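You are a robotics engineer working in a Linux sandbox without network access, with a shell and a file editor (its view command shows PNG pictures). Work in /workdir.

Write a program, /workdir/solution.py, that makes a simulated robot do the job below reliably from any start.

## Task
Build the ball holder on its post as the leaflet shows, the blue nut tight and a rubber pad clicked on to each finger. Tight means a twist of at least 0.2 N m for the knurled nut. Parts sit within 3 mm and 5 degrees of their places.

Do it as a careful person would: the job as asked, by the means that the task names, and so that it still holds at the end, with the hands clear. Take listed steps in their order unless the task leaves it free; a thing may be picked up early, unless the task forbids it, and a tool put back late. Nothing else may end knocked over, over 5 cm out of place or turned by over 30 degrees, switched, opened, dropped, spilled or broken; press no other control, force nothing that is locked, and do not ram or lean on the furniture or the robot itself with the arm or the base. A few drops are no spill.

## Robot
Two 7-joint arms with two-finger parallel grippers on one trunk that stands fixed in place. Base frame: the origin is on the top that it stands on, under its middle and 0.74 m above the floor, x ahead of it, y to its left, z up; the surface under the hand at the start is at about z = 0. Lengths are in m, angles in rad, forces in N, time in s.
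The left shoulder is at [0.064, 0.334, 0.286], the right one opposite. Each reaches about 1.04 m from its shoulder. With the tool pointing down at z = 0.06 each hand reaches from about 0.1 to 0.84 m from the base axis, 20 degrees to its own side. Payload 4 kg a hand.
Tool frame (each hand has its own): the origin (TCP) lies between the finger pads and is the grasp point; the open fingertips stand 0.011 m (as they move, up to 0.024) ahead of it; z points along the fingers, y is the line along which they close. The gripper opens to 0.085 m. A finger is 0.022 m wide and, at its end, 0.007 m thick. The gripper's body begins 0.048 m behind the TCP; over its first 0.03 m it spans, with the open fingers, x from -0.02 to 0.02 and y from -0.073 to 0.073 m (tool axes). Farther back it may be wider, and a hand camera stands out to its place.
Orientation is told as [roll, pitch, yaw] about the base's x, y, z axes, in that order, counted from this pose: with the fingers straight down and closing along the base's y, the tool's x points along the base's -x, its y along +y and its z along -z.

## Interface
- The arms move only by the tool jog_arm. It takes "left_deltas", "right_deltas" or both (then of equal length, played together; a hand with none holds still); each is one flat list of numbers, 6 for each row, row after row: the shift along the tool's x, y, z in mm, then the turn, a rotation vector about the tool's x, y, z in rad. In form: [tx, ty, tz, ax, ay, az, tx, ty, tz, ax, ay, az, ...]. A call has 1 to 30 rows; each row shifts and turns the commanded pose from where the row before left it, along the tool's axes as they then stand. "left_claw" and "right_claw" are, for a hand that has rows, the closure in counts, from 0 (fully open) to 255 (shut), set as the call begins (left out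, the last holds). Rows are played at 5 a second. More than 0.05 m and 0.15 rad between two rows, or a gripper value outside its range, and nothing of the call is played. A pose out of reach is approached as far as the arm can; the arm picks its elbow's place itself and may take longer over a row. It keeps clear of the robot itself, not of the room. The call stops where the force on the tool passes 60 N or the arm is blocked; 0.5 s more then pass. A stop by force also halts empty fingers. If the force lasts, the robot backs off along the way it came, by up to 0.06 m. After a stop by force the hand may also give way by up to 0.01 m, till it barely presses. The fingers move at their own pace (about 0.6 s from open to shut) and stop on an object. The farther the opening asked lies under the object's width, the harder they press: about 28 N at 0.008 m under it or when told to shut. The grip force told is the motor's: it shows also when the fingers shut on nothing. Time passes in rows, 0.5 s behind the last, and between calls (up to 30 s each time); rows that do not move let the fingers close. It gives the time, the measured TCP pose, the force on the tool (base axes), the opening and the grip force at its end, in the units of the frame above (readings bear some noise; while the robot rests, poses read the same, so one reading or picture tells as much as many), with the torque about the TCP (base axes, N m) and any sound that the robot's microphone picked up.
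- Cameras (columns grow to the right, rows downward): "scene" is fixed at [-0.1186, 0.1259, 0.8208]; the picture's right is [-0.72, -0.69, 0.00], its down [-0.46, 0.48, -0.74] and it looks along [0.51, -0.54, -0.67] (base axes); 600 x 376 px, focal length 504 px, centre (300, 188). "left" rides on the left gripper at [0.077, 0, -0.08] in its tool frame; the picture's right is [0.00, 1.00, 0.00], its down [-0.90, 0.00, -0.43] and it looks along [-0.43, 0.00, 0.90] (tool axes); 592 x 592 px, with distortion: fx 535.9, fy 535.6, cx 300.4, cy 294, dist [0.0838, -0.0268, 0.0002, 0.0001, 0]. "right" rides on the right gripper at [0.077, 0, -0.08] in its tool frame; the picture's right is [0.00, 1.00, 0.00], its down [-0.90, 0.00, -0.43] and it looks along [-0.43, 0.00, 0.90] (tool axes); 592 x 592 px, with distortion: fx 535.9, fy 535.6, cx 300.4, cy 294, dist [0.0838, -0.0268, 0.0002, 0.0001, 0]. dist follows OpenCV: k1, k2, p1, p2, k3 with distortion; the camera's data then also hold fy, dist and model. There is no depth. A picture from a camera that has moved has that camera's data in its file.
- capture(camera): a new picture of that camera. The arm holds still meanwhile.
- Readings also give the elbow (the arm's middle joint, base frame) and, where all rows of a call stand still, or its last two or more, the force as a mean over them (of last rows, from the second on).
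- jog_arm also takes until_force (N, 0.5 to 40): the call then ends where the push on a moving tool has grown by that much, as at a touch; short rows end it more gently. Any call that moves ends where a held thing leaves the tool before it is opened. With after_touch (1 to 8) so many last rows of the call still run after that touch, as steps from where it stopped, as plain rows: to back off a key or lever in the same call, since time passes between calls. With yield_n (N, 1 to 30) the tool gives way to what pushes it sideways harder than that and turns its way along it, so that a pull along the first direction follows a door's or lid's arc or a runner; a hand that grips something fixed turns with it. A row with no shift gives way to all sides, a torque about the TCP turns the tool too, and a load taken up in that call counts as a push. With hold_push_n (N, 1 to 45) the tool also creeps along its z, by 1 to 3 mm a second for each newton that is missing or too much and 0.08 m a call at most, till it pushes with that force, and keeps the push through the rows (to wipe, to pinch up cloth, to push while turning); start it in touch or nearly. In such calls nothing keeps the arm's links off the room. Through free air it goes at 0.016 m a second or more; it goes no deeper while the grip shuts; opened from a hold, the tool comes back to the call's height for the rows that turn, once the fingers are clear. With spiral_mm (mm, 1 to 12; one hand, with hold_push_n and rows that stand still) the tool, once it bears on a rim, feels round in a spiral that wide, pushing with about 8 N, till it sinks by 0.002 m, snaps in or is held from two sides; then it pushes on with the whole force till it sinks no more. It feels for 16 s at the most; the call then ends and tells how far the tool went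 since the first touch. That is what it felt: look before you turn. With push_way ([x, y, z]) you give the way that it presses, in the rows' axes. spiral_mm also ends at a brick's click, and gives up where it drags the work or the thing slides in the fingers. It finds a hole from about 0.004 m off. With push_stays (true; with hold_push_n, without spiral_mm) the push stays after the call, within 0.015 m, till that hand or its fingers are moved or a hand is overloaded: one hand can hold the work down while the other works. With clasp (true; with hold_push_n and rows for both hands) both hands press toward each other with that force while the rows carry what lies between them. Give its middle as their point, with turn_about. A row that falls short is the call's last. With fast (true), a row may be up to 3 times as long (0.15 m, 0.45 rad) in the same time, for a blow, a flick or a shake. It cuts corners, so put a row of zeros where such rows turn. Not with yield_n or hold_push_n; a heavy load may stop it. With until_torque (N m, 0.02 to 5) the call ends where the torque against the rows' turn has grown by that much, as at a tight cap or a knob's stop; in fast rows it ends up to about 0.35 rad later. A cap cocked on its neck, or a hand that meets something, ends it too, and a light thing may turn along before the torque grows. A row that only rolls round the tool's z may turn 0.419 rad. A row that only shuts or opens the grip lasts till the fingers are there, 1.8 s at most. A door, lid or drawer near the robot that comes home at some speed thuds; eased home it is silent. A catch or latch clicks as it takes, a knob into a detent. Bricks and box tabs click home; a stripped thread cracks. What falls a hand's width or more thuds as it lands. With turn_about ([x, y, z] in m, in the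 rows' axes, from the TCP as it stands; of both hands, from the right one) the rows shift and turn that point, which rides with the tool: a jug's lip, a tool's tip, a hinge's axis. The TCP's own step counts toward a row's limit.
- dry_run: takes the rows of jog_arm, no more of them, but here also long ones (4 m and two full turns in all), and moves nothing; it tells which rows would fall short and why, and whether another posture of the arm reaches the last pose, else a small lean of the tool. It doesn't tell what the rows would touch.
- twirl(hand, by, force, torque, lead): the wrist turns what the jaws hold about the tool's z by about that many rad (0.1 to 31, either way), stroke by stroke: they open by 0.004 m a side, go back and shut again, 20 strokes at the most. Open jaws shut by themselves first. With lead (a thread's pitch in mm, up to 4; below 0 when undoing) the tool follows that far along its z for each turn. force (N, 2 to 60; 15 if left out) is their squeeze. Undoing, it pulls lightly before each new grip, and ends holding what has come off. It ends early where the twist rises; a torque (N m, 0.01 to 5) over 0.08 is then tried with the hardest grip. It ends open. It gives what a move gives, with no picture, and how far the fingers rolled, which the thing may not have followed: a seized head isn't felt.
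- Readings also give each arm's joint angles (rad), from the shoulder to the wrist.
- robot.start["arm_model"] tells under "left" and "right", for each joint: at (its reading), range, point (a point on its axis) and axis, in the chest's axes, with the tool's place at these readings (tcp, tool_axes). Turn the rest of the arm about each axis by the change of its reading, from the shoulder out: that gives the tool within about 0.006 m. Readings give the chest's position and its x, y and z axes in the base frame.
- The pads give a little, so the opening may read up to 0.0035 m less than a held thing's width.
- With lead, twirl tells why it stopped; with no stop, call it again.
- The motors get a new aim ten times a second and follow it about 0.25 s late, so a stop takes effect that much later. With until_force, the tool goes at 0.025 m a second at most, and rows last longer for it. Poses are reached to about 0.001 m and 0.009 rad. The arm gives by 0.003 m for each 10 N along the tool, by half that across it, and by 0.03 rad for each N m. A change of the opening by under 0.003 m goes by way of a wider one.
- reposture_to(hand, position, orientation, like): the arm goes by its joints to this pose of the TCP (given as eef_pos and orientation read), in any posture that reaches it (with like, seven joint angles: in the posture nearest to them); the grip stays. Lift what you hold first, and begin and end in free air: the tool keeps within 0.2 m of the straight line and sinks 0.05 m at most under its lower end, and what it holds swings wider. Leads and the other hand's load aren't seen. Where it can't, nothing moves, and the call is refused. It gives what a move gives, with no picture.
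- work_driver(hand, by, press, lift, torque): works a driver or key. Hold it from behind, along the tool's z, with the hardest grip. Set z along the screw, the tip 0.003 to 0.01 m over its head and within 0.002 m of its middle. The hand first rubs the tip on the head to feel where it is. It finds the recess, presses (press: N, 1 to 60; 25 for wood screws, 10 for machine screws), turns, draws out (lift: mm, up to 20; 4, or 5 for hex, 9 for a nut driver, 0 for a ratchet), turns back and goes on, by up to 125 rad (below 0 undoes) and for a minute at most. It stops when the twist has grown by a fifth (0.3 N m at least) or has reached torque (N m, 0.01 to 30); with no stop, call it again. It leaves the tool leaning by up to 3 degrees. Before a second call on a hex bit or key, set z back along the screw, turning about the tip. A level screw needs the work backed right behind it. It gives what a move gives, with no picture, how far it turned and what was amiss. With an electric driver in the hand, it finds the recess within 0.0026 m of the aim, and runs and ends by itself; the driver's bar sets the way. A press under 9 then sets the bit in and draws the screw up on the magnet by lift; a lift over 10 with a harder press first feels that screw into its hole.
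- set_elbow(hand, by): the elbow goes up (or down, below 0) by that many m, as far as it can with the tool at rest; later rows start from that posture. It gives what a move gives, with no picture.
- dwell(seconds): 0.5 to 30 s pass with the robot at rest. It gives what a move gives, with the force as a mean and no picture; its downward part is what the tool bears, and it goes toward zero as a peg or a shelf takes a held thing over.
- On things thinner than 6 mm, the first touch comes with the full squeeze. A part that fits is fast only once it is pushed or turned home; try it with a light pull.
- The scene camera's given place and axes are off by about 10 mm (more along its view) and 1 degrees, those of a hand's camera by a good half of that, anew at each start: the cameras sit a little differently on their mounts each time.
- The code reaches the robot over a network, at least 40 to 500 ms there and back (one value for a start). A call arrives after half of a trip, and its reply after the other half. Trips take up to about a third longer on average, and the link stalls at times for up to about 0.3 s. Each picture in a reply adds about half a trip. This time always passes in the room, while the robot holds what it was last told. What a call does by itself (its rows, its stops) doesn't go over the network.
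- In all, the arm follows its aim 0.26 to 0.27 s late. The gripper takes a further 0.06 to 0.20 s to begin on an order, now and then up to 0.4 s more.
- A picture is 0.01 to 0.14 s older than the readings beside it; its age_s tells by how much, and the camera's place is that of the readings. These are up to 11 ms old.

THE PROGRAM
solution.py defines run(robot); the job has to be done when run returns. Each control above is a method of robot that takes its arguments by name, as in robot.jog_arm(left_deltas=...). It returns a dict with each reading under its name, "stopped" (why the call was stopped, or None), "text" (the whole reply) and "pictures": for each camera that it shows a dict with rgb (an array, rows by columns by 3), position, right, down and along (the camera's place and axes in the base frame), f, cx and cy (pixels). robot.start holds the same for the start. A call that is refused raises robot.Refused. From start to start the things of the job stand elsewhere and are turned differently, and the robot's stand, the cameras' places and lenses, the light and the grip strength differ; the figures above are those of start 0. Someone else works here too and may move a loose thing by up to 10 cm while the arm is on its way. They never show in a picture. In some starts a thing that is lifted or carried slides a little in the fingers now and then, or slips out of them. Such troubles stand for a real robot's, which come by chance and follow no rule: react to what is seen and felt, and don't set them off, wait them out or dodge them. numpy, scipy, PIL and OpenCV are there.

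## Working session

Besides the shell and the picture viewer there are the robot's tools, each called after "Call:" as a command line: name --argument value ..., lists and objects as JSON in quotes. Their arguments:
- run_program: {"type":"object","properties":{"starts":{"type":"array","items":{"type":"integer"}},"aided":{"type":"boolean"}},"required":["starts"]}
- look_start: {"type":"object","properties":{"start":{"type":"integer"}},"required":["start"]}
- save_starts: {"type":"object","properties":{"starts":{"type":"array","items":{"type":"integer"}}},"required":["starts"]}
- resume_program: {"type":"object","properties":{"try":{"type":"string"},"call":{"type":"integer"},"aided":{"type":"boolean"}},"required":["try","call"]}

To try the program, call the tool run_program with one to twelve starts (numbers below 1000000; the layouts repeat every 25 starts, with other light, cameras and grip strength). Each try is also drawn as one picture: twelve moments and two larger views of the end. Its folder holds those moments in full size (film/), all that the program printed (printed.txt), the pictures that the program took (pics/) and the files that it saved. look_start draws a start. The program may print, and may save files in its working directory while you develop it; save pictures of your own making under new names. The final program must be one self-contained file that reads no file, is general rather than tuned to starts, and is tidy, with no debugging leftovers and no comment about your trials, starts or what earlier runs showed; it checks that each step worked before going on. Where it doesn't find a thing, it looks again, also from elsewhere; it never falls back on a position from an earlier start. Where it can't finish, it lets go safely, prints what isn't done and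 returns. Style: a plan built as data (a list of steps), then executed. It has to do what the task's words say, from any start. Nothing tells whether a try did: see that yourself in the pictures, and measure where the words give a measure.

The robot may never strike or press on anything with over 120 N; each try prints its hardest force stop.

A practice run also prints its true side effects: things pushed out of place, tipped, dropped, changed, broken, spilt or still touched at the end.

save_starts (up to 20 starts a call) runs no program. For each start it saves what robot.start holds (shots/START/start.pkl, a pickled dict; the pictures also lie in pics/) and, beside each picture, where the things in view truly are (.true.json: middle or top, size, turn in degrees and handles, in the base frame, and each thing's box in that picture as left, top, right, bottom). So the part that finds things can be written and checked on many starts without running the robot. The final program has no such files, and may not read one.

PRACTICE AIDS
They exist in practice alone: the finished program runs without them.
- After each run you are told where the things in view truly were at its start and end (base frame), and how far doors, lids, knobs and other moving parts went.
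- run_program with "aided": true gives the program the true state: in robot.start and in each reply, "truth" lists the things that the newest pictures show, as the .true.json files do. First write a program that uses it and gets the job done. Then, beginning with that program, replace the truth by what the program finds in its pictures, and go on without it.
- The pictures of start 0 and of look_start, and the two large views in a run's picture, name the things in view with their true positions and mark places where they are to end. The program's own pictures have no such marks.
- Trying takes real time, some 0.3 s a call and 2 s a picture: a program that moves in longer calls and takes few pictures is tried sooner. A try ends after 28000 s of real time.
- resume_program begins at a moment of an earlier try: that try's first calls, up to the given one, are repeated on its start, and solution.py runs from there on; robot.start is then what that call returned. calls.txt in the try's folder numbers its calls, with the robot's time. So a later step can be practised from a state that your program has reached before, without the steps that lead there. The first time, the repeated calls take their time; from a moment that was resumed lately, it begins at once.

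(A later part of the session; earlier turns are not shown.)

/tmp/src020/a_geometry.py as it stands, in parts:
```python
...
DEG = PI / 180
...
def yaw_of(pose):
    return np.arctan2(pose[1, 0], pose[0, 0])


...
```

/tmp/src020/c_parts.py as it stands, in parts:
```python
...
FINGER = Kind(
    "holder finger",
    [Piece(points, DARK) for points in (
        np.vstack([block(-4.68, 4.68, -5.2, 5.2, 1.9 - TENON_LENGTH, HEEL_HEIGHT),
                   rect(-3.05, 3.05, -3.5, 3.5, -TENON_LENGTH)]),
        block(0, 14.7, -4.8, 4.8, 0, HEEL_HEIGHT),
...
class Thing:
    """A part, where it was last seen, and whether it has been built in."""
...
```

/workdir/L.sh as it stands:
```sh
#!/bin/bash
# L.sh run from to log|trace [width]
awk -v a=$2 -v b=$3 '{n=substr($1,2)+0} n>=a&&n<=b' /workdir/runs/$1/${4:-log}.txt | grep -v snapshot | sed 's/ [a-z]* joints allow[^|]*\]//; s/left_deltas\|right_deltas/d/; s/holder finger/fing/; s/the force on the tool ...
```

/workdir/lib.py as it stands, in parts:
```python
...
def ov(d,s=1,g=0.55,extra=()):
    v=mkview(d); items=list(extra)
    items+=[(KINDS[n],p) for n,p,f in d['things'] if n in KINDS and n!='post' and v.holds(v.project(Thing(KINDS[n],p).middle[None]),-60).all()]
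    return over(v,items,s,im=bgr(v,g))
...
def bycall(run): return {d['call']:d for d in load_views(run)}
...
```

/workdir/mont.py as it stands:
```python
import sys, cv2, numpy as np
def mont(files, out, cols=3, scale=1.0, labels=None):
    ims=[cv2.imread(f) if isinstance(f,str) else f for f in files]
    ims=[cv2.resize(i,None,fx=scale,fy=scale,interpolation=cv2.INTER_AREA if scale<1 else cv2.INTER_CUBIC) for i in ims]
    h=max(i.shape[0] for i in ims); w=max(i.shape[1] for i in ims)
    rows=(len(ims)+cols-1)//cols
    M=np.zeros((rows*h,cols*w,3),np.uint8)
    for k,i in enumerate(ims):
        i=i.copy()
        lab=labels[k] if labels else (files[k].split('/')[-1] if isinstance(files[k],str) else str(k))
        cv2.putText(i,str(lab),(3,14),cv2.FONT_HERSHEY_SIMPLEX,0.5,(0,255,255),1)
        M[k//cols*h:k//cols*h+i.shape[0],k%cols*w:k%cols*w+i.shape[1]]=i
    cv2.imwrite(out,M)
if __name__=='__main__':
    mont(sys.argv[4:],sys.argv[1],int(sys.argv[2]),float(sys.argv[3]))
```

```bash
cd /workdir; ./L.sh 020_start6 300 545 log 230 | grep -v "^\[4[12]" | head -90
```

```text
[300 559] hold fing (0.58, 0.93, 0.93) 0.85 [ 0.07 0.66 0.1 0.09 -0.22 0.06] E[ 0.8 -0.3 0.6 -0.1 0.6]
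[302 571] carry 0 5.26 [ 0.53 1.19 0. 1.19 -1.07 1.68 -1.72]
[304 572] hold fing (0.81, 0.84, 0.92) 0.85 [-0.14 0.3 -0.38 3.62 1.87 1.75] E[ 0.6 0.5 -0.5 -0.9 1.7]
[304 572] skew 0.05 hub E[ 0.2 -0. 0. -118.1 0. ]
[307 578] touch -6.09
[308 582] seat 0.25 False
[310 583] hold fing (0.63, 0.96, 0.94) 0.41 [-0.1 0.06 -0.85 0.05 3.9 -1.33] E[ 1.3 1.2 0. -3. 1.3]
[313 587] confirm fing 0.84 0.74 [-0.54 -0.05 0.32 0.32 -0.38 -0.42] E[ 0.4 0.3 -0.6 -0.5 -0.5]
[320 610] take fing right [177.74 129.75 10.6 ] 218.56 [-0.22 -1.57 0.05 -0.06 0.01 0. ] 11.06 34 E[-0.1 -0. 0.1 -0.3 -0.2]
[329 630] grasp fing 10.20 [-0.8 0.1 0.5]
[332 632] hold fing (0.49, 0.58) 0.53 [-1.81 0.05 1.03 0.02 0.15 0.35] E[ 1.2 1.4 -1.6 0.1 -0.2]
[335 639] carry 2 2.72 [ 1.17 0.68 -0.01 1.45 0.01 1.01 0.39]
[337 640] hold fing (0.55, 0.75) 0.60 [ 1.77 0.01 -1.9 -0.08 0.05 -0.06] E[-0.4 -0.1 0.4 -0.2 0.3]
[337 640] skew -1.00 hub E[ 1.2 2. -49. 179.9 -3. ]
[340 646] touch -4.75
[341 650] seat 1.05 False
[343 651] hold fing (0.72, 0.60) 0.60 [-0. -0. 0. 0. -0. -0.] E[ 0.2 -0.4 0.4 -0.2 0.2]
[346 654] confirm fing 0.56 1.00 [-0.36 -0.09 -0.55 -0.23 -1.45 0.38] E[-0.7 0.7 -0.8 0.3 -1.6]
[346 654] SETBACK put the six fingers in the hub OutOfReach('no fing can be brought to its place')
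[366 690] new fing [ 255.44 -431.3 4.96] 0.94 0.87 0
[372 709] grasp fing 0.20 [ 0.2 -0.6 0.4]
[373 710] SETBACK put the six fingers in the hub Setback('the jaws did not close on the fing')
[381 729] grasp fing 10.20 [ 0.1 -0.2 0.2]
[384 732] hold fing (0.28, 0.68) 0.65 [ 5.79 0.22 -0.51 0.05 11.8 0.89] E[ 3.4 1.7 4.3 -1. 8.2]
[386 737] carry 0 2.98 [ 1.08 0.49 0.03 1.85 -0.2 0.63 -2.48]
[388 737] hold fing (0.58, 0.58) 0.64 [-0. 0. -0. 0. 0. 0.] E[ 0.6 4.2 3.8 -1.3 -11.8]
[388 737] skew -1.00 hub E[ 0.2 -0. 0. 178.9 0. ]
[391 744] touch -1.82
[392 761] spiral [-0.78 5.89 16.36 -0.26 0.93 3.32] False 
[395 763] hold fing (0.33, 0.59) 0.48 [-2.95 -0.21 -6.09 0.03 1.26 -0.85] E[-0.2 3.8 7.8 0. -5.2]
[396 764] SETBACK put the six fingers in the hub Setback("the hand met something: stopped in row 2 (left hand): FORCE
[399 773] carry 150 4.73 [ 1.14 0.87 -0.04 2.16 -0.82 -0.9 -2.41]
[401 774] hold fing (0.50, 0.87) 0.64 [-3.59 -0.01 4.17 -0.04 -6.9 -0.03] E[-1.4 1.2 0.5 -0.1 0.3]
[403 779] relay fing [414.45 -70.12 12.66] -2.84
[430 817] take fing left [178.09 129.68 10.6 ] 226.46 [ 0.15 0.29 -0.09 0.01 0. 0. ] 7.94 38 E[ 0.2 -0.1 0.2 -0.1 0.5]
[434 824] grasp fing 19.90 [ 0. -0.8 -0.1]
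[437 826] hold fing (0.97, 0.99, 0.99) 0.76 [-0. -0. 0. 0. -0. -0.] E[-0.2 -0.1 1.1 0.4 2.5]
[439 829] REFUSED reposture_to left [-0.12 1.04 -0.7 2.19 -1.65 0.63 -1.08] from (0.13, 0.59, -1.07, 1.85, -2.87, -0.85, -0.22) it found no way there; nothing moved
[440 836] carry 0 3.15 [-0.11 1.03 -0.68 2.19 -1.65 0.65 -1.07]
[442 837] hold fing (0.58, 0.91, 0.95) 0.73 [-0.09 0.09 -1.15 1.86 13.9 0.07] E[-0.7 -0. -0.5 0.5 -1.6]
[442 837] skew -0.05 hub E[ 0.2 -0. 0. 179.9 0. ]
[445 844] touch -3.91
[446 848] seat 0.90 False
[448 849] hold fing (0.89, 0.97, 0.97) 0.43 [ 0.67 -0.02 -1.96 0.03 5.05 -0.4 ] E[-1.9 3.4 0.4 -5.1 2. ]
[451 853] confirm fing 0.79 0.72 [-0.11 0.02 0.25 0.19 -0.36 2.43] E[ 0.3 0.5 -0.6 1.4 -0.5]
[455 888] take fing left [412.95 -72.22 10.6 ] 244.85 [-0.2 -0.13 -0.38 -0. -0. -0. ] 16.21 105 E[-0.5 0.5 0.1 0.3 -0.2]
[458 921] grasp fing 21.10 [ 0.2 -0.5 0.8]
[461 923] hold fing (0.61, 0.99, 0.99) 0.73 [ 0.53 -0.53 -0.78 0.01 -0.14 -0.24] E[-0.7 0.2 0.5 -0.3 -0.6]
[462 932] carry 193 11.52 [ 0.48 0.7 -0.02 2. -1.43 0.55 0.19]
[464 932] hold fing (0.96, 0.97, 0.97) 0.73 [0. 0. 0. 0. 0. 0.] E[-0.1 0.9 0.8 0.5 0.3]
[466 938] relay fing [422.27 -63.52 12.79] -5.98
[474 954] take fing left [420.13 -63.25 10.6 ] 215.84 [ 0.06 -0.91 0.07 0.09 0. 0.07] 8.51 30 E[ 0.1 0. 0.5 0.1 -4.5]
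[478 960] grasp fing 20.20 [ 0.3 -0.1 0.2]
[481 962] hold fing (0.66, 0.94, 0.98) 0.84 [ 0.68 -0.17 0.13 3.32 -0.81 2.35] E[-0.1 -0.3 0.4 0.4 -0.6]
[483 969] carry 0 2.03 [ 0.53 1. -0.03 1.41 -0.75 1.61 0.54]
[485 970] hold fing (0.86, 0.85, 0.85) 0.84 [-0. -0. 0. 0. -0. 0.] E[ 0.4 -0.3 0.2 0.4 0.7]
[485 970] skew 0.23 hub E[ 0.2 -0. -1. -171.1 -2. ]
[486 972] SETBACK put the six fingers in the hub Setback("the hand met something: stopped in row 1 (left hand): FORCE
[489 979] SETBACK put the six fingers in the hub Setback('the arm met something: stopped (left hand): the force on the tool passed its limit at 64 N (the readings are from after the stop); the commanded pose is now the measured on
[492 986] carry 137 3.25 [ 0.09 0.88 -0.7 1.77 0.03 0.46 1.87]
[494 986] hold fing (0.97, 0.97, 0.98) 0.84 [ 0. 0. -0. 0. -0. 0.] E[ 0.1 -0.5 0.5 0.6 -0.6]
[496 992] relay fing [422.36 -63.11 10.74] -2.95
[503 1000] take fing left [422.26 -63.19 10.6 ] 216.32 [ 0.04 -0.39 -0.04 0.02 0. 0.02] 3.57 30 E[-0.1 0.4 0.5 0.3 -5.2]
[506 1006] grasp fing 20.30 [0.2 0.8 0.4]
[509 1008] hold fing (0.56, 0.86, 0.96) 0.84 [ 0.02 -0.07 -0.15 4.85 -0.98 2.86] E[ 0.5 0.1 -0.1 0.4 -1. ]
[511 1015] carry 0 2.04 [ 0.52 1.01 -0.04 1.42 -0.76 1.6 0.55]
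[513 1016] hold fing (0.86, 0.86, 0.87) 0.84 [ 0. 0. 0. -0. -0. 0.] E[-0.1 -0.1 -0.4 0.5 0.5]
[513 1016] skew 0.22 hub E[ 0.2 -0. -1. -169.1 -2. ]
[514 1018] SETBACK put the six fingers in the hub Setback("the hand met something: stopped in row 1 (left hand): FORCE
[516 1026] carry 121 4.34 [ 0.1 0.88 -0.71 1.76 0.06 0.49 1.85]
[518 1027] hold fing (0.97, 0.98, 0.97) 0.84 [ 0. 0. 0. -0. 0. -0.] E[-0.2 0.2 -0.2 0.3 -0.9]
[520 1032] relay fing [422.65 -63.05 10.82] -2.64
[527 1040] take fing left [422.41 -63.52 10.6 ] 216.42 [-0.15 -0.25 -0.05 0.01 0. 0.01] 3.62 30 E[ 0.1 0.1 0.5 0.1 -5. ]
[530 1047] grasp fing 20.40 [ 0.1 -0.1 0.4]
[533 1049] hold fing (0.64, 0.93, 0.98) 0.84 [ 0.05 -0.09 0.07 4.04 -0.93 2.74] E[ 0.4 -0.1 0.4 0. -0.4]
[535 1056] carry 0 2.05 [ 0.53 1.01 -0.03 1.41 -0.73 1.6 0.55]
[537 1056] hold fing (0.45, 0.77, 0.76) 0.78 [-0.43 0.05 1.17 -0.23 0.39 1.38] E[-0.8 -0.2 -0.3 -1.1 -0. ]
[537 1056] skew 0.21 hub E[ 0.2 -0. -1. -173.1 -3. ]
[538 1058] SETBACK put the six fingers in the hub Setback("the hand met something: stopped in row 1 (left hand): FORCE
[540 1066] carry 25 2.83 [ 0.09 0.88 -0.72 1.77 0.08 0.46 1.8 ]
[542 1067] hold fing (0.17, 0.78, 0.96) 0.83 [ 1.15 0.14 -0.13 -5.61 1.82 4.07] E[ 0.1 -0.3 -0.6 0.8 -0.5]
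[543 1070] SETBACK put the six fingers in the hub Dropped('the part left the fingers')
```

```bash
cd /workdir; ./L.sh 020_start6 364 426 trace 260
```

```text
[364 689.0] reposture_to {'position': [0.188, -0.308, 0.286], 'orientation': [-0.003, 0.696, 1.043]} -> [ 188.1 -308.5 286.2] w85.2 F[0.2, -0.5, -0.3] M[0.0, 0.0, 0.03] dq0.04 
[365 689.8] jog_arm {'d': [0.0, 0.0, 0.0, 0.0, 0.0, 0.0, 1], 'left_claw': 0} -> [ 188.1 -308.4 286.1] w85.2 F[-0.08, -0.02, -0.21] M[0.01, -0.02, 0.03]
[366 689.8] capture {'camera': 'left'}
[367 701.7] reposture_to {'position': [0.292, -0.146, 0.166], 'orientation': [-0.0, -0.031, 2.616]} -> [ 292.5 -145.3 165.5] w85.2 F[-0.2, -0.6, -0.4] M[-0.01, 0.01, -0.01] dq0.01 
[368 702.5] jog_arm {'d': [0.0, 0.0, 0.0, 0.0, 0.0, 0.0, 1], 'left_claw': 0} -> [ 292.3 -145.5 165.7] w85.2 F[-0.02, -0.21, -0.17] M[-0.03, 0.01, -0.01]
[369 704.2] jog_arm {'d': [-0.25, 0.16, 29.93, 0.0, -0.0, -0.0, 3], 'left_claw': 212} -> [ 291. -145.4 136.1] w14.9 F[-0.9, -0.6, -0.7] M[0.01, -0.02, 0.02]
[370 707.0] jog_arm {'d': [0.27, -0.28, 50.31, -0.0, 0.01, -0.0, 4], 'until_force': 5.0} -> [ 289.5 -143.6 85.4] w14.9 F[-0.1, -0.2, -0.9] M[0.02, -0.01, -0.03]
[371 708.0] jog_arm {'d': [0.39, 0.28, -0.26, 0.0, -0.0, -0.0, 2], 'until_force': 5.0} -> [ 290.2 -144.3 85.6] w14.9 F[0.6, -0.5, 0.3] M[0.0, 0.02, 0.02]
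[372 709.0] jog_arm {'d': [0.0, 0.0, 0.0, 0.0, 0.0, 0.0, 1], 'left_claw': 255} -> [ 290.2 -144.3 85.6] w0.2 F[0.09, -0.01, 0.23] M[0.0, 0.04, 0.03]
[373 710.0] jog_arm {'d': [0.0, 0.0, 0.0, 0.0, 0.0, 0.0, 1], 'left_claw': 212} -> [ 290.2 -144.3 85.5] w14.0 F[0.35, 0.1, -0.04] M[-0.01, 0.01, 0.0]
[374 710.9] jog_arm {'d': [0.0, 0.0, 0.0, 0.0, 0.0, 0.0, 1], 'left_claw': 201} -> [ 290.2 -144.3 85.5] w17.6 F[0.03, 0.3, -0.09] M[-0.02, 0.01, -0.01]
[375 713.3] jog_arm {'d': [0.0, -0.0, -40.0, -0.0, -0.0, -0.0, 3], 'until_force': 5.0} -> [ 291.6 -144.5 125.8] w17.6 F[-0.3, -0.3, 1.0] M[-0.01, -0.01, 0.04]
[376 722.1] reposture_to {'position': [0.292, -0.115, 0.166], 'orientation': [0.0, -0.031, -2.62]} -> [ 292.4 -114.3 165.4] w17.6 F[-0.2, 1.0, -0.1] M[-0.04, 0.01, -0.03] dq0.03 
[377 723.5] jog_arm {'d': [0.0, 0.0, 0.0, 0.0, 0.0, 0.0, 1], 'left_claw': 0} -> [ 292.4 -114.4 165.5] w85.3 F[-0.14, -0.01, -0.24] M[0.0, 0.01, 0.0]
[378 724.7] jog_arm {'d': [-0.35, -0.01, 29.73, 0.0, 0.0, 0.0, 3], 'left_claw': 212} -> [ 291.3 -115.1 135.5] w14.1 F[-0.9, 0.4, -0.7] M[0.05, -0.02, -0.01]
[379 727.5] jog_arm {'d': [-0.04, 0.04, 49.71, -0.0, -0.0, -0.0, 3], 'until_force': 5.0} -> [ 289.4 -115.5 85. ] w14.1 F[0.4, -0.4, -0.5] M[0.01, 0.0, -0.01]
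[380 728.4] jog_arm {'d': [0.14, 0.32, -0.49, 0.0, -0.0, -0.0, 2], 'until_force': 5.0} -> [ 290.3 -116.7 86.5] w14.1 F[-0.6, -0.1, 0.6] M[0.01, 0.01, 0.01]
[381 729.4] jog_arm {'d': [0.0, 0.0, 0.0, 0.0, 0.0, 0.0, 1], 'left_claw': 255} -> [ 290.1 -116.5 86.3] w10.2 F[-0.11, 0.11, 0.29] M[0.0, 0.0, -0.02]
[382 730.6] jog_arm {'d': [-0.1, -0.71, -7.52, -0.0, 0.0, -0.0, 2]} -> [ 289.5 -115.5 93.4] w10.2 F[-0.4, 0.5, -0.4] M[0.0, 0.01, 0.03]
[383 731.8] jog_arm {'d': [0.17, 0.67, -35.42, 0.01, -0.0, -0.0, 3]} -> [ 290.8 -115.8 129.3] w10.2 F[-0.1, 0.1, -1.4] M[-0.02, 0.0, -0.02]
[384 731.8] capture {'camera': 'left'}
[385 734.5] reposture_to {'position': [0.276, -0.112, 0.172], 'orientation': [0.037, -0.11, -2.096]} -> [ 276.8 -112.5 172.1] w10.2 F[-0.3, 0.1, -0.5] M[0.03, -0.01, 0.02] dq0.01 
[386 736.6] reposture_to {'position': [0.265, -0.105, 0.136], 'orientation': [-0.004, -0.209, -1.556]} -> [ 265.3 -104.6 136.8] w10.2 F[0.1, 0.1, 0.3] M[-0.01, 0.04, -0.01] dq0.03 
[387 737.4] jog_arm {'d': [0.0, 0.0, 0.0, 0.0, 0.0, 0.0, 1]} -> [ 265.4 -104.7 136.7] w10.2 F[0.01, 0.09, -0.21] M[0.01, -0.03, 0.01]
[388 737.4] capture {'camera': 'left'}
[389 739.5] jog_arm {'d': [5.9, -0.12, 27.55, -0.0, 0.0, -0.0, 3], 'until_force': 5.0} -> [ 265.5 -105.7 109.8] w10.2 F[0.4, -1.8, 3.4] M[0.19, 0.0, -0.05]
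[390 740.5] jog_arm {'d': [0.78, -0.22, 0.62, 0.0, -0.0, 0.0, 2], 'until_force': 5.0} -> [ 265.3 -105.3 108.8] w10.2 F[0.8, -2.0, 3.0] M[0.18, 0.01, -0.01]
[391 743.6] jog_arm {'d': [1.64, 0.04, 7.83, 0.0, -0.0, -0.0, 14], 'until_force': 2.5} -> [ 264.5 -105.9 103.7] w10.2 F[0.5, -2.9, 3.0] M[0.11, 0.02, -0.03] | stopped in row 13 (left hand): FORCE
[392 760.8] jog_arm {'d': [0.0, 0.0, 0.0, 0.0, 0.0, 0.0, 3], 'hold_push_n': 5, 'push_way': [0.207, 0.005, 0.978], 'spiral_mm': 4} -> [ 258.8 -105. 102.7] w10.2 F[-0.38, -0.85, 4.5] M[-0.08, 0.01, 0.01] | the left tool went since the first touch: [-0.0057, 0.00
[393 762.2] jog_arm {'d': [-2.4, 0.0, -10.47, 0.0, 0.0, -0.0, 4], 'until_force': 20} -> [ 258.7 -104.1 110.9] w10.2 F[0.1, 0.3, 0.2] M[-0.01, 0.03, -0.01]
[394 762.9] jog_arm {'d': [0.0, 0.0, 0.0, 0.0, 0.0, 0.0, 1]} -> [ 258.6 -104.2 110.7] w10.2 F[0.29, -0.1, -0.5] M[-0.02, 0.0, 0.02]
[395 762.9] capture {'camera': 'left'}
[396 764.5] jog_arm {'d': [2.84, 6.83, 8.42, 0.01, -0.01, 0.07, 2], 'until_force': 5.0} -> [ 263.5 -104. 104.2] w10.2 F[-0.5, -1.7, 0.8] M[0.08, -0.02, 0.04] | stopped in row 2 (left hand): FORCE
[397 766.5] jog_arm {'d': [-6.63, 0.06, -29.26, -0.0, 0.0, -0.0, 7], 'until_force': 20} -> [ 263.8 -103.4 134.5] w10.2 F[-0.5, -0.3, 0.3] M[0.0, -0.02, -0.04]
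[398 770.3] reposture_to {'position': [0.574, -0.076, 0.6], 'orientation': [1.035, -1.361, -1.673]} -> [573.7 -76.7 601. ] w10.2 F[-1.0, -1.5, -0.4] M[0.01, 0.02, 0.03] dq0.04 
[399 773.3] reposture_to {'position': [0.432, -0.098, 0.071], 'orientation': [0.687, -0.738, -1.289]} -> [432.1 -98.2 70.2] w10.2 F[0.0, 1.0, -0.4] M[0.02, 0.02, -0.01] dq0.04 
[400 774.1] jog_arm {'d': [0.0, 0.0, 0.0, 0.0, 0.0, 0.0, 1]} -> [432.6 -98.4 70.8] w10.2 F[0.05, 0.1, -0.12] M[-0.01, 0.02, 0.0]
[401 774.1] capture {'camera': 'left'}
[402 776.5] jog_arm {'d': [24.07, -16.71, 16.1, 0.0, 0.13, 0.0, 3], 'until_force': 5.0} -> [428.1 -96.7 37.1] w10.2 F[-0.9, -0.1, 0.4] M[-0.01, 0.0, 0.02]
[403 779.3] jog_arm {'d': [14.53, -11.53, 15.89, -0.0, -0.0, 0.0, 25], 'until_force': 2} -> [428. -96.6 29.8] w10.2 F[-0.6, 1.1, 0.5] M[-0.01, -0.05, 0.0] | stopped in row 11 (left hand): FORCE
[404 780.4] jog_arm {'d': [0.0, 0.0, 0.0, 0.0, 0.0, 0.0, 1], 'left_claw': 209} -> [428. -96.5 29.7] w15.5 F[0.18, 0.09, 0.36] M[0.01, -0.02, 0.02]
[405 782.8] jog_arm {'d': [-0.0, 0.0, -40.0, -0.0, -0.0, -0.0, 8], 'until_force': 5.0} -> [399. -86.4 55.8] w15.5 F[-0.2, 0.8, 0.6] M[0.0, -0.02, -0.06]
[406 785.2] jog_arm {'d': [-0.0, 0.0, -40.0, -0.0, -0.0, -0.0, 3], 'until_force': 5.0, 'left_claw': 0} -> [370.4 -78.3 81.6] w85.0 F[-0.6, 0.4, 0.1] M[0.0, 0.0, -0.01]
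[407 785.2] capture {'camera': 'left'}
[408 788.0] jog_arm {'d': [-0.0, 0.0, -20.0, -0.0, 0.0, 0.0, 2], 'until_force': 5.0} -> [356.8 -73.2 94.7] w85.0 F[-0.4, 0.0, 0.1] M[0.0, 0.0, -0.02]
[409 791.5] reposture_to {'position': [0.324, -0.001, 0.091], 'orientation': [0.715, -0.059, -1.165]} -> [335.1 -13.6 92.4] w84.1 F[28.0, -36.8, -6.2] M[0.43, -0.37, 4.36] dq0.13 
[410 793.2] reposture_to {'position': [0.178, 0.071, 0.091], 'orientation': [0.0, 0.671, -1.57]} -> [341.5 -21.9 90.1] w84.7 F[7.7, -1.1, 3.4] M[-0.02, 0.31, 0.45] dq0.54 stops so far: 1 | stopped (left hand): the arm was blocked (hand on something outside); t
[411 794.0] jog_arm {'d': [0.0, 0.0, 0.0, 0.0, 0.0, 0.0, 1], 'left_claw': 0} -> [343. -23. 90.2] w84.7 F[9.59, -3.17, 2.55] M[-0.05, 0.27, 0.62] | stops so far: 1
[412 795.1] jog_arm {'d': [-0.0, 0.0, -40.0, -0.0, -0.0, 0.0, 3], 'until_force': 5.0} -> [344.7 -22.3 92. ] w84.7 F[5.9, -1.0, 1.5] M[-0.06, 0.14, 0.34] | stops so far: 1 | stopped in row 1 (left hand): FORCE
[413 795.9] jog_arm {'d': [0.0, 0.0, 0.0, 0.0, 0.0, 0.0, 1], 'left_claw': 0} -> [345.2 -22.3 92.2] w84.7 F[6.6, -1.8, 1.52] M[0.03, 0.19, 0.37] | stops so far: 1
[414 797.5] jog_arm {'d': [0.0, -0.0, -40.0, -0.0, -0.0, 0.0, 3], 'until_force': 5.0} -> [339.5 -25.9 105. ] w84.7 F[4.0, -0.2, 3.5] M[-0.1, 0.15, 0.17] | stops so far: 1 | stopped in row 2 (left hand): FORCE
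[415 798.3] jog_arm {'d': [0.0, 0.0, 0.0, 0.0, 0.0, 0.0, 1], 'left_claw': 0} -> [339.8 -26. 105.1] w84.7 F[5.15, -0.28, 2.45] M[-0.05, 0.1, 0.17] | stops so far: 1
[416 799.8] jog_arm {'d': [-0.0, 0.0, -40.0, 0.0, 0.0, 0.0, 3], 'until_force': 5.0} -> [335.6 -28.6 114.9] w84.7 F[3.6, -1.4, 1.1] M[-0.05, 0.07, 0.21] | stops so far: 1 | stopped in row 2 (left hand): FORCE
[417 800.5] jog_arm {'d': [0.0, 0.0, 0.0, 0.0, 0.0, 0.0, 1], 'left_claw': 0} -> [335.8 -28.6 114.9] w84.7 F[3.68, -0.71, 1.61] M[-0.06, 0.06, 0.13] | stops so far: 1
[418 802.9] jog_arm {'d': [-0.0, -0.0, -40.0, 0.0, -0.0, 0.0, 3], 'until_force': 5.0} -> [312.6 -42.8 143.9] w85.2 F[0.3, 0.4, -1.4] M[0.02, -0.03, 0.0] | stops so far: 1
[419 804.8] reposture_to {'position': [0.178, 0.071, 0.091], 'orientation': [0.0, 0.671, -1.57]} -> [301. -39.9 117.3] w84.2 F[4.5, -5.2, 5.2] M[0.03, 0.13, 0.23] dq0.34 stops so far: 2 | stopped (left hand): the arm was blocked (hand on something outside); th
[420 805.6] jog_arm {'d': [0.0, 0.0, 0.0, 0.0, 0.0, 0.0, 1], 'left_claw': 0} -> [302.7 -41.4 118.8] w84.4 F[5.49, -4.53, 5.84] M[-0.06, 0.09, 0.29] | stops so far: 2
[421 806.7] jog_arm {'d': [0.0, -0.0, -40.0, -0.0, -0.0, -0.0, 3], 'until_force': 5.0} -> [303.4 -43.3 122.5] w84.7 F[4.0, -1.7, 4.6] M[0.0, 0.09, 0.12] | stops so far: 2 | stopped in row 1 (left hand): FORCE
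[422 807.6] jog_arm {'d': [0.0, 0.0, 0.0, 0.0, 0.0, 0.0, 1], 'left_claw': 0} -> [303.3 -43.4 122.5] w84.9 F[3.72, -2.4, 3.72] M[-0.04, 0.05, 0.15] | stops so far: 2
[423 808.9] jog_arm {'d': [-0.0, 0.0, -40.0, -0.0, -0.0, 0.0, 3], 'until_force': 5.0} -> [302.1 -45.6 126.8] w85.4 F[4.5, -3.0, 0.6] M[-0.08, -0.06, 0.2] | stops so far: 2 | stopped in row 1 (left hand): FORCE
[424 809.6] jog_arm {'d': [0.0, 0.0, 0.0, 0.0, 0.0, 0.0, 1], 'left_claw': 0} -> [301.6 -45.7 126.4] w85.4 F[4.54, -4.33, 0.87] M[-0.08, -0.08, 0.24] | stops so far: 2
[425 810.9] jog_arm {'d': [-0.0, 0.0, -40.0, -0.0, 0.0, -0.0, 3], 'until_force': 5.0} -> [299. -48.5 130.8] w85.4 F[4.5, -4.6, -1.4] M[-0.07, -0.16, 0.24] | stops so far: 2 | stopped in row 1 (left hand): FORCE
[426 811.7] jog_arm {'d': [0.0, 0.0, 0.0, 0.0, 0.0, 0.0, 1], 'left_claw': 0} -> [298.7 -48.6 130.9] w85.4 F[4.47, -5.06, -0.78] M[-0.11, -0.2, 0.3] | stops so far: 2
```

```bash
cd /workdir; rm -f view/*; cat > t29.py <<'EOF'
from lib import *
run=sys.argv[1]; D=bycall(run); ks=sorted(D)
ims=[]
for c in map(int,sys.argv[2:]):
    k=min(ks,key=lambda k:abs(k-c)); ims.append(ov(D[k],1,0.6)); print(k,end=' ')
mont(ims,'view/a.png',3,0.8)
EOF
python t29.py 020_start6 346 384 388 407 485 430; grep "^\[[0-9]* [0-9]*\] new\|gone\|survey" runs/020_start6/log.txt | cut -c1-150
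```

```text
346 384 388 407 485 430 [59 89] new hub [286.93 218.18  10.  ] 0.98 1.00 0
[59 89] new holder finger [156.25 -60.41  11.38] 0.97 0.93 0
[59 89] new holder finger [178.   129.01  10.6 ] 0.94 1.00 0
[59 89] new clamp disc [156.56 -23.38   3.5 ] 0.97 1.00 0
[59 89] new rubber pad [263.05 -36.59   5.  ] 1.00 1.00 0
[59 89] new finger stand [339.34  84.72   9.  ] 0.98 1.00 0
[59 89] new knurled nut [361.45 -41.62   6.  ] 0.84 1.00 0
[59 89] new holder finger [450.25 -86.8   10.6 ] 0.99 1.00 0
[59 89] new holder finger [ 318.58 -197.22   10.6 ] 0.93 1.00 0
[59 89] new holder finger [ 171.55 -151.87    7.69] 0.92 0.71 0
[59 89] new rubber pad [ 248.46 -223.83    5.  ] 1.00 0.87 0
[59 89] new rubber pad [ 381.36 -220.88    5.  ] 1.00 1.00 0
[59 89] new rubber pad [ 190.36 -229.33    5.  ] 1.00 1.00 0
[59 89] new rubber pad [ 369.08 -120.94    5.  ] 1.00 1.00 0
[59 89] new rubber pad [ 142.17 -247.11    5.  ] 1.00 1.00 0
[59 89] new finger stand [ 308.38 -323.17    9.  ] 0.89 0.74 0
[59 89] new holder finger [ 254.4  -429.68    4.7 ] 0.80 0.98 0
[59 89] survey Counter({'holder finger': 6, 'rubber pad': 6, 'finger stand': 2, 'post': 1, 'leaflet': 1, 'hub': 1, 'clamp disc': 1, 'knurled nut': 1})
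[177 324] gone holder finger ([ 253.36 -426.9     9.07])
[366 690] new holder finger [ 255.44 -431.3     4.96] 0.94 0.87 0
```

View /workdir/view/a.png

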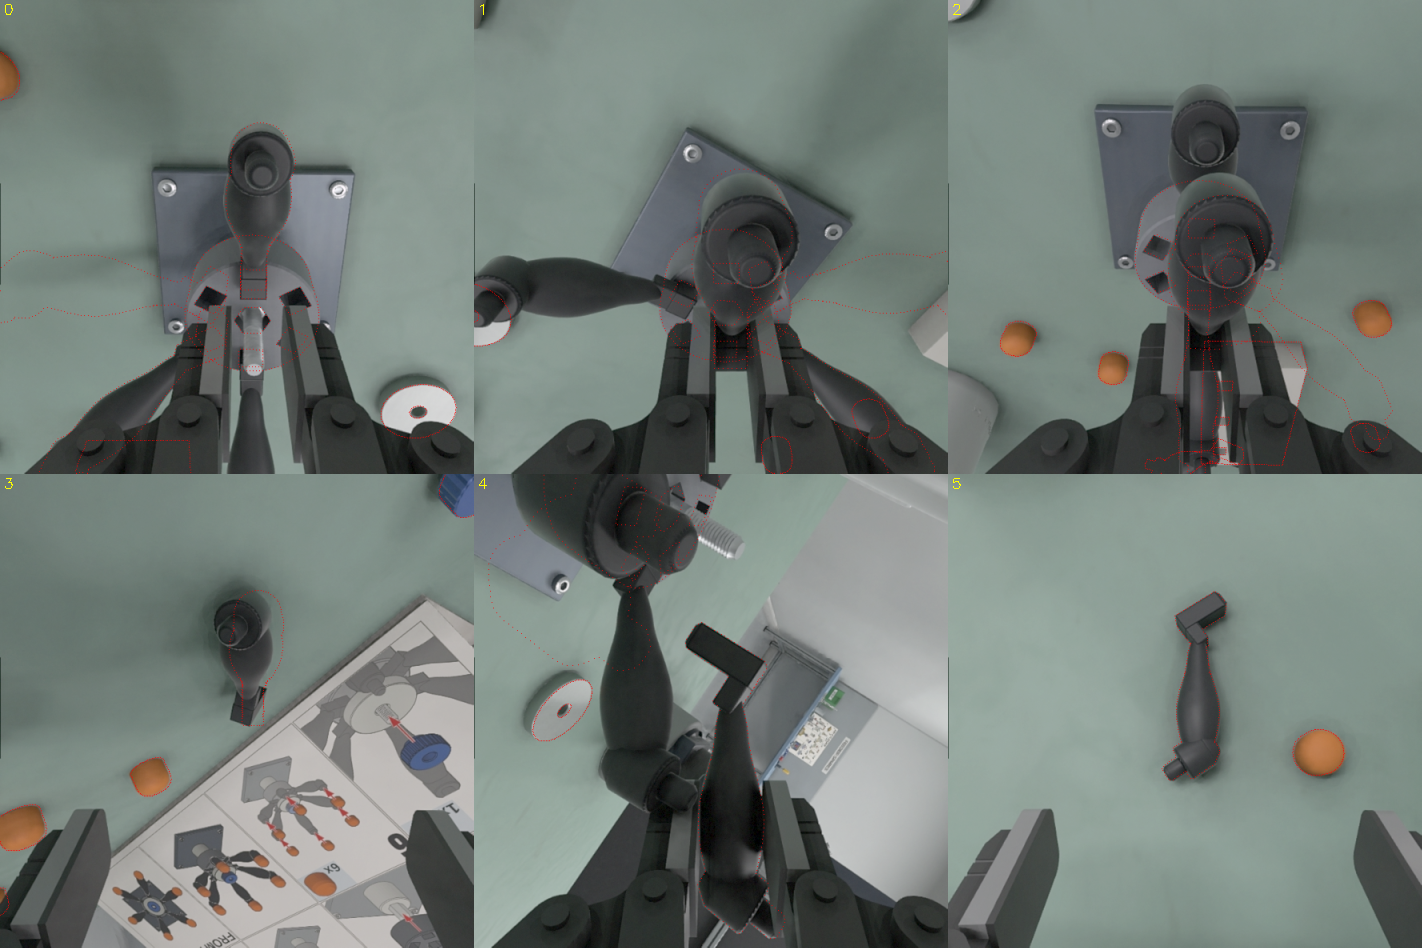

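View /workdir/runs/020_start6/film.png

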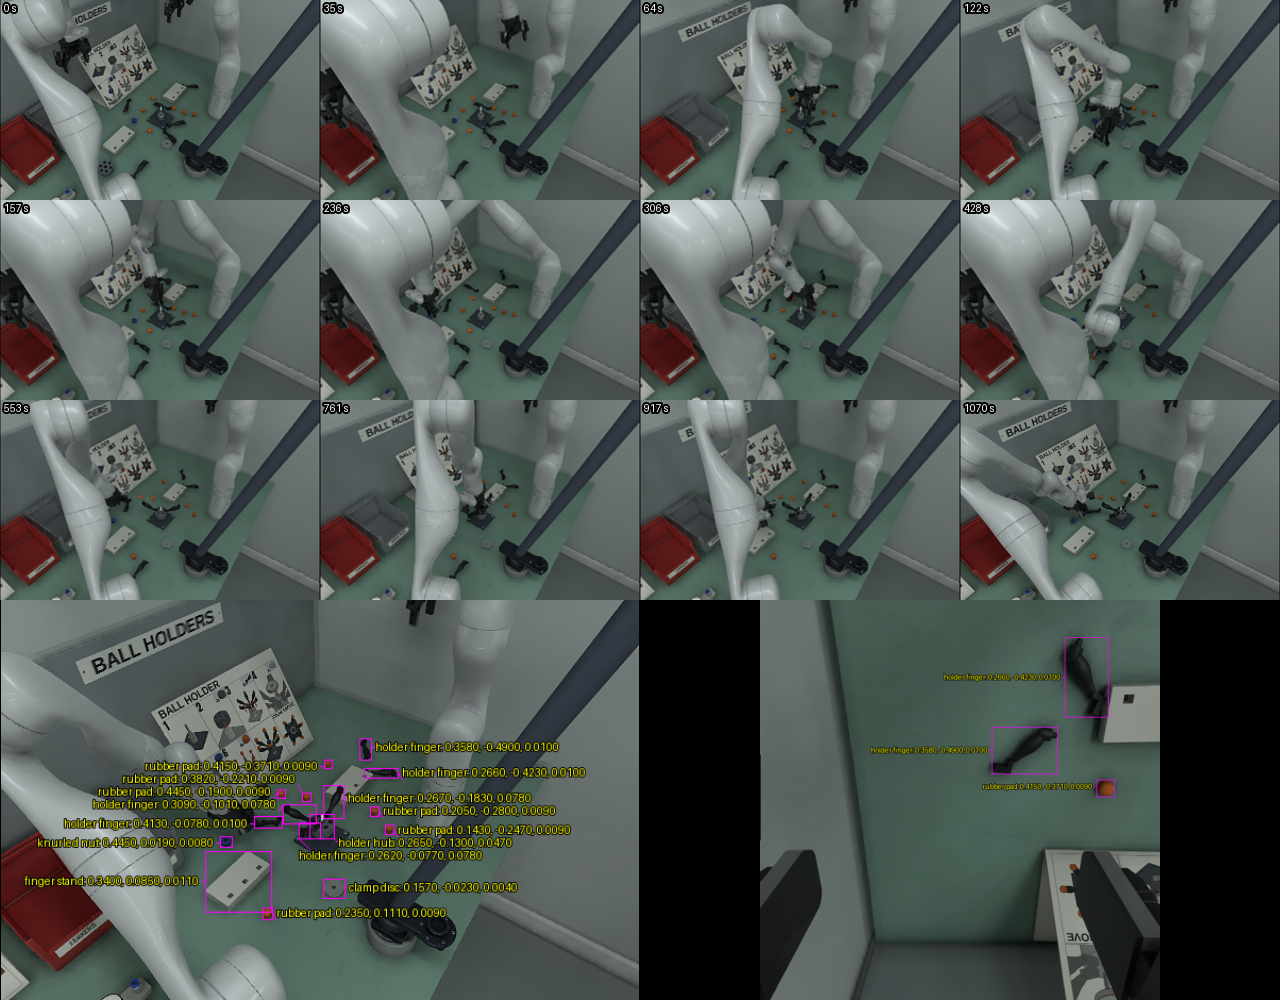

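```bash
cd /workdir; cat > t30.py <<'EOF'
from lib import *
D=bycall('020_start6'); last=None
for k in sorted(D):
    s=' '.join('%s(%d,%d,%d|%d)'%('F' if f else '',*Thing(FINGER,p).middle,yaw_of(p)/DEG) for n,p,f in D[k]['things'] if n=='holder finger')
    if k>=262 and k<=410: print(k,s)
EOF
python t30.py | awk 'NR%1==0' | cut -c1-170;  ./L.sh 020_start6 230 300 log 200
```

```text
265 F(209,-162,84|-150) (177,129,10|-56) (450,-87,10|154) (455,-280,10|-34) (348,-480,10|166)
271 F(209,-162,84|-150) (177,129,10|-56) (450,-87,10|154) (453,-271,52|-33) (348,-480,10|166)
278 F(209,-162,84|-150) (177,129,10|-56) (450,-87,10|154) (320,-98,134|30) (348,-480,10|166)
283 F(209,-162,84|-150) (177,129,10|-56) (450,-87,10|154) (323,-98,81|28) (348,-480,10|166)
286 F(209,-162,84|-150) (177,129,10|-56) (450,-87,10|154) F(320,-97,84|29) (348,-480,10|166)
294 F(209,-162,84|-150) (177,129,10|-56) (450,-87,10|154) F(320,-97,84|29) (348,-480,10|166)
300 F(209,-162,84|-150) (177,129,10|-56) (449,-70,48|154) F(320,-97,84|29) (348,-480,10|166)
304 F(209,-162,84|-150) (177,129,10|-56) (319,-161,134|-30) F(320,-97,84|29) (348,-480,10|166)
310 F(209,-162,84|-150) (177,129,10|-56) (320,-162,85|-30) F(320,-97,84|29) (348,-480,10|166)
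313 F(209,-162,84|-150) (177,129,10|-56) F(320,-162,84|-30) F(320,-97,84|29) (348,-480,10|166)
320 F(209,-162,84|-150) (177,129,10|-56) F(320,-162,84|-30) F(320,-97,84|29) (348,-480,10|166)
332 (177,129,10|-56) F(320,-162,84|-30) F(320,-97,84|29) (348,-480,10|166) F(209,-162,127|-149)
337 (177,129,10|-56) F(320,-162,84|-30) F(320,-97,84|29) (348,-480,10|166) F(264,-193,134|-90)
343 (177,129,10|-56) F(320,-162,84|-30) F(320,-97,84|29) (348,-480,10|166) F(265,-193,85|-90)
346 (177,129,10|-56) F(320,-162,84|-30) F(320,-97,84|29) (348,-480,10|166) F(265,-194,84|-90)
351 (177,129,10|-56) F(320,-162,84|-30) F(320,-97,84|29) (348,-480,10|166) F(265,-194,84|-90)
354 (177,129,10|-56) F(320,-162,84|-30) F(320,-97,84|29) (348,-480,10|166) F(265,-194,84|-90)
357 (177,129,10|-56) F(320,-162,84|-30) F(320,-97,84|29) (348,-480,10|166) F(265,-194,84|-90)
360 (177,129,10|-56) F(320,-162,84|-30) F(320,-97,84|29) (348,-480,10|166) F(265,-194,84|-90)
363 (177,129,10|-56) F(320,-162,84|-30) F(320,-97,84|29) (348,-480,10|166) F(265,-194,84|-90)
366 (177,129,10|-56) F(320,-162,84|-30) F(320,-97,84|29) (348,-480,10|166) F(265,-194,84|-90)
384 (177,129,10|-56) (348,-480,10|166) F(265,-194,84|-90) (255,-431,4|-111) F(320,-162,84|-30) F(321,-97,127|29)
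388 (177,129,10|-56) (348,-480,10|166) F(265,-194,84|-90) (255,-431,4|-111) F(320,-162,84|-30) F(265,-66,135|89)
395 (177,129,10|-56) (348,-480,10|166) F(265,-194,84|-90) (255,-431,4|-111) F(320,-162,84|-30) F(256,-66,108|93)
401 (177,129,10|-56) (348,-480,10|166) F(265,-194,84|-90) (255,-431,4|-111) F(320,-162,84|-30) F(415,-69,55|115)
407 (177,129,10|-56) (348,-480,10|166) F(265,-194,84|-90) (255,-431,4|-111) F(320,-162,84|-30) (415,-70,12|115)
[231 406] touch -4.40
[232 411] seat -0.20 False
[235 414] confirm hub 0.66 1.00 [-0.1 0.17 0.98 0. 0. -0.12] E[ 0.2 0.2 1. -120.1 0. ]
[239 417] confirm hub 0.63 1.00 [-0.23 -0.18 0.36 0. 0. -0. ] E[ -0.1 -0.1 0.4 -120.1 0. ]
[242 422] take fing right [224.45 52.55 10.6 ] 200.85 [-0.21 2.29 -0.01 -0.04 0.01 -0.08] 9.74 28 E[-0.2 0.4 0.6 1. -1.5]
[245 428] grasp fing 21.30 [ 0. -0.1 0.9]
[248 430] hold fing (0.71, 0.94, 0.96) 0.90 [-0. 0.33 -0.05 -2.76 -1.4 -0.88] E[ 0.6 -0.1 0.2 0.6 -0.4]
[250 441] carry 4 4.84 [-0.53 1.05 0.01 2.35 -0.81 1.21 1.2 ]
[252 442] hold fing (0.85, 0.89, 0.89) 0.90 [-0.22 -0.05 0.74 -0.02 -0.11 0.01] E[-0.1 0.2 -0. -0.8 0.2]
[252 442] skew 0.02 hub E[ 0.2 -0. 0. -120.1 0. ]
[255 448] touch -2.45
[256 467] spiral [ 2.28 -3.8 -1.79 -0.59 0.9 4.2 ] False 
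[258 468] hold fing (0.22, 0.78, 0.84) 0.71 [-0.53 -0.27 1.45 0.23 2.22 -3.38] E[-1.2 1.9 -0.2 4.8 -0.5]
[261 472] confirm fing 0.70 1.00 [ 0.19 0.05 0.36 -0.08 0.78 -0.33] E[-0.3 0.4 -0.2 -0.4 -0.4]
[265 479] take fing right [ 455.4 -280.06 10.6 ] 187.85 [ 0.42 -1.86 0.12 -0. -0. 0.04] 9.15 18 E[ 0.1 -0.1 0.7 0.1 -0.2]
[268 484] grasp fing 20.40 [ 0.6 -0.6 0.2]
[271 487] hold fing (0.86, 0.96, 0.95) 0.81 [-0.03 -0.25 0.04 -0.04 -1.06 0.55] E[ 0.3 0.2 0.8 -0.2 0.1]
[273 490] REFUSED reposture_to right [ 0.7 0.1 0. 1.7 1.32 -0.4 2.22] from (0.54, 0.34, 0.00, 1.85, 0.88, 0.12, 2.31) it found no way there; nothing moved
[276 498] carry 1 3.85 [-0.17 1.01 -0.01 2.01 2.17 -1.44 2.07]
[278 499] hold fing (0.90, 0.88, 0.89) 0.82 [-0. -0. 0. -0. 0. 0.] E[-0.3 -0.3 0.4 1. 0.2]
[278 499] skew 0.22 hub E[ 0.2 -0. 0. -120.1 -1. ]
[280 504] touch -1.98
[281 523] spiral [ 2.52 0.47 -2.7 1.07 1.07 -1.8 ] False 
[283 524] hold fing (0.20, 0.52, 0.55) 0.66 [-2.71 -0.47 2.4 -0.19 2.16 2.88] E[ 1.8 3.4 0.5 -0.5 -1.5]
[286 529] confirm fing 0.67 0.96 [-0.1 -0.06 0.56 0.2 -0.41 -3.29] E[-0.1 0.6 -0.3 -1.4 -0.6]
[294 551] take fing left [451.04 -87.38 10.6 ] 217.53 [-0.1 -1.17 0.67 0. 0. 0.03] 10.03 34 E[-0.1 0.2 -0.3 -0.6 0.1]
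[297 556] grasp fing 21.20 [-0.2 0.5 -0.2]
[300 559] hold fing (0.58, 0.93, 0.93) 0.85 [ 0.07 0.66 0.1 0.09 -0.22 0.06] E[ 0.8 -0.3 0.6 -0.1 0.6]
```

```bash
cd /workdir; grep -H "grasp holder finger 10\|grasp holder finger 9" runs/020*/log.txt | cut -c1-100; ./L.sh 020_start6 326 342 trace 200; grep -h -A3 "grasp hub" runs/020_start6/log.txt | cut -c1-80; ./L.sh 020_start6 222 230 trace 200
```

```text
runs/020_start0/log.txt:[284 574] grasp holder finger 10.30 [1.1 0.9 0.9]
runs/020_start2/log.txt:[362 787] grasp holder finger 10.10 [0.1 0.1 0.8]
runs/020_start21/log.txt:[246 507] grasp holder finger 10.20 [-0.1  0.5  0.1]
runs/020_start21/log.txt:[326 722] grasp holder finger 10.60 [-0.5  0.6 -0.1]
runs/020_start21/log.txt:[403 900] grasp holder finger 10.60 [-0.6  1.2  0.6]
runs/020_start21/log.txt:[472 1110] grasp holder finger 10.30 [-0.5  0.7  0.1]
runs/020_start4/log.txt:[256 490] grasp holder finger 10.90 [-1.   2.1  0.7]
runs/020_start5/log.txt:[389 791] grasp holder finger 10.40 [ 0.1  0.5 -1. ]
runs/020_start6/log.txt:[329 630] grasp holder finger 10.20 [-0.8  0.1  0.5]
runs/020_start6/log.txt:[381 729] grasp holder finger 10.20 [ 0.1 -0.2  0.2]
[326 625.4] jog_arm {'d': [0.03, 0.36, 29.72, 0.0, -0.0, -0.0, 3], 'left_claw': 212} -> [ 238.8 -145. 135.8] w14.1 F[-0.1, 0.6, -0.7] M[-0.05, 0.0, 0.01]
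[327 628.2] jog_arm {'d': [-0.07, -0.26, 50.02, 0.0, 0.01, 0.0, 4], 'until_force': 5.0} -> [ 240.9 -143.8 86.2] w14.1 F[-0.1, -0.2, -0.2] M[-0.04, 0.03, -0.02]
[328 629.1] jog_arm {'d': [0.36, -0.11, 0.22, -0.0, -0.0, -0.0, 2], 'until_force': 5.0} -> [ 240. -144.6 86.4] w14.1 F[-0.2, 0.8, -0.9] M[0.02, 0.01, -0.03]
[329 630.3] jog_arm {'d': [0.0, 0.0, 0.0, 0.0, 0.0, 0.0, 1], 'left_claw': 255} -> [ 240. -144.3 85.9] w10.2 F[-0.36, 0.12, 0.22] M[0.0, 0.07, 0.03]
[330 631.3] jog_arm {'d': [-0.66, -0.22, -7.9, -0.0, -0.0, -0.0, 2]} -> [ 240.1 -144.6 93.5] w10.2 F[-2.7, -0.8, -0.7] M[-0.01, 0.12, 0.02]
[331 632.5] jog_arm {'d': [-0.55, 0.06, -35.3, -0.0, 0.0, -0.0, 3]} -> [ 240.5 -144.5 129.4] w10.2 F[0.8, -0.7, -0.9] M[-0.02, 0.05, 0.01]
[332 632.5] capture {'camera': 'left'}
[333 634.4] jog_arm {'d': [0.0, 0.0, -20.0, 0.0, -0.0, 0.0, 2], 'until_force': 5.0} -> [ 239.6 -145.3 148.9] w10.2 F[-1.2, -0.6, -0.6] M[-0.03, 0.01, 0.03]
[334 637.5] reposture_to {'position': [0.259, -0.156, 0.18], 'orientation': [-0.008, -0.005, 1.313]} -> [ 259.3 -156.6 180.2] w10.2 F[-0.2, -0.2, -1.9] M[-0.03, 0.02, 0.02] dq0.03 
[335 638.9] reposture_to {'position': [0.265, -0.16, 0.137], 'orientation': [-0.003, 0.001, 1.573]} -> [ 264.7 -159.9 136.7] w10.2 F[0.0, 0.6, -1.0] M[-0.03, 0.05, 0.0] dq0.01 
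[336 639.7] jog_arm {'d': [0.0, 0.0, 0.0, 0.0, 0.0, 0.0, 1]} -> [ 264.7 -159.8 136.7] w10.2 F[-0.18, -0.01, -1.37] M[-0.04, 0.01, 0.0]
[337 639.7] capture {'camera': 'left'}
[338 641.9] jog_arm {'d': [-1.76, -0.4, 29.72, 0.0, -0.0, -0.0, 3], 'until_force': 5.0} -> [ 265.7 -158.1 105.9] w10.2 F[1.2, 0.5, -1.1] M[-0.09, 0.03, -0.03]
[339 642.8] jog_arm {'d': [-0.01, 0.34, -0.65, -0.0, 0.0, -0.0, 2], 'until_force': 5.0} -> [ 265.6 -158.2 107.6] w10.2 F[0.5, -0.3, -1.8] M[-0.02, -0.01, 0.02]
[340 646.2] jog_arm {'d': [0.02, 0.06, 8.0, 0.0, 0.0, 0.0, 14], 'until_force': 2.5} -> [ 265.5 -157.5 99.2] w10.2 F[-0.1, 1.5, -2.1] M[0.01, 0.02, 0.0]
[341 649.9] jog_arm {'d': [0.06, 0.15, 21.35, 0.0, -0.0, -0.0, 22], 'until_force': 5} -> [ 265.2 -158.1 85.9] w10.2 F[-0.6, -0.2, 1.0] M[-0.01, 0.0, 0.01] | stopped in row 16 (left hand): FORCE
[342 650.7] jog_arm {'d': [0.0, 0.0, 0.0, 0.0, 0.0, 0.0, 1]} -> [ 265.2 -158.1 85.9] w10.2 F[-0.22, -0.1, 0.48] M[-0.04, -0.03, 0.0]
[221 391] grasp hub 57.60 [ 0.7  1.2 -0.1]
[224 393] hold hub (0.98, 0.98) 0.87 [ 0. -0.  0. -0. -0. -0.] E[   0.3   -0.2  
[225 397] carry 5 2.18 [ 0.8   0.22  0.03  2.26 -0.01  0.66 -0.49]
[227 398] hold hub (0.86, 0.86) 0.88 [-0. -0.  0.  0.  0. -0.] E[   0.7    0.2  
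[222 392.1] jog_arm {'d': [0.36, 0.06, -7.31, 0.0, -0.0, 0.0, 2]} -> [286.8 218.5 36.1] w57.6 F[-0.5, -0.8, -0.8] M[0.01, 0.02, -0.02]
[223 393.2] jog_arm {'d': [-0.28, -0.21, -35.31, 0.0, 0.0, -0.01, 3]} -> [286.2 218.4 71.6] w57.6 F[0.0, 0.1, -0.1] M[-0.01, 0.03, 0.0]
[224 393.2] capture {'camera': 'right'}
[225 397.0] reposture_to {'position': [0.265, -0.13, 0.138], 'orientation': [0.002, 0.0, -2.876]} -> [ 265.3 -130.1 138.3] w57.6 F[-0.8, -0.7, -1.7] M[-0.01, -0.02, 0.0] dq0.03 
[226 397.8] jog_arm {'d': [0.0, 0.0, 0.0, 0.0, 0.0, 0.0, 1]} -> [ 265.3 -129.9 138.1] w57.6 F[-0.02, 0.27, -0.37] M[0.0, 0.02, -0.02]
[227 397.8] capture {'camera': 'right'}
[228 399.2] jog_arm {'d': [-0.54, 0.05, 15.0, -0.0, -0.0, 0.0, 2]} -> [ 264.4 -130.4 122.6] w57.6 F[0.0, 0.0, -0.4] M[-0.02, -0.02, 0.0]
[229 400.1] jog_arm {'d': [0.29, -0.1, -0.3, 0.0, 0.0, -0.0, 2]} -> [ 265. -130. 123.2] w57.6 F[0.3, -0.2, -0.5] M[0.02, -0.03, 0.01]
[230 402.2] jog_arm {'d': [-0.2, -0.05, 33.1, 0.0, -0.0, 0.0, 3], 'until_force': 5.0} -> [ 264.8 -129.8 90.5] w57.6 F[0.1, 0.3, -0.6] M[0.01, -0.02, 0.04]
```

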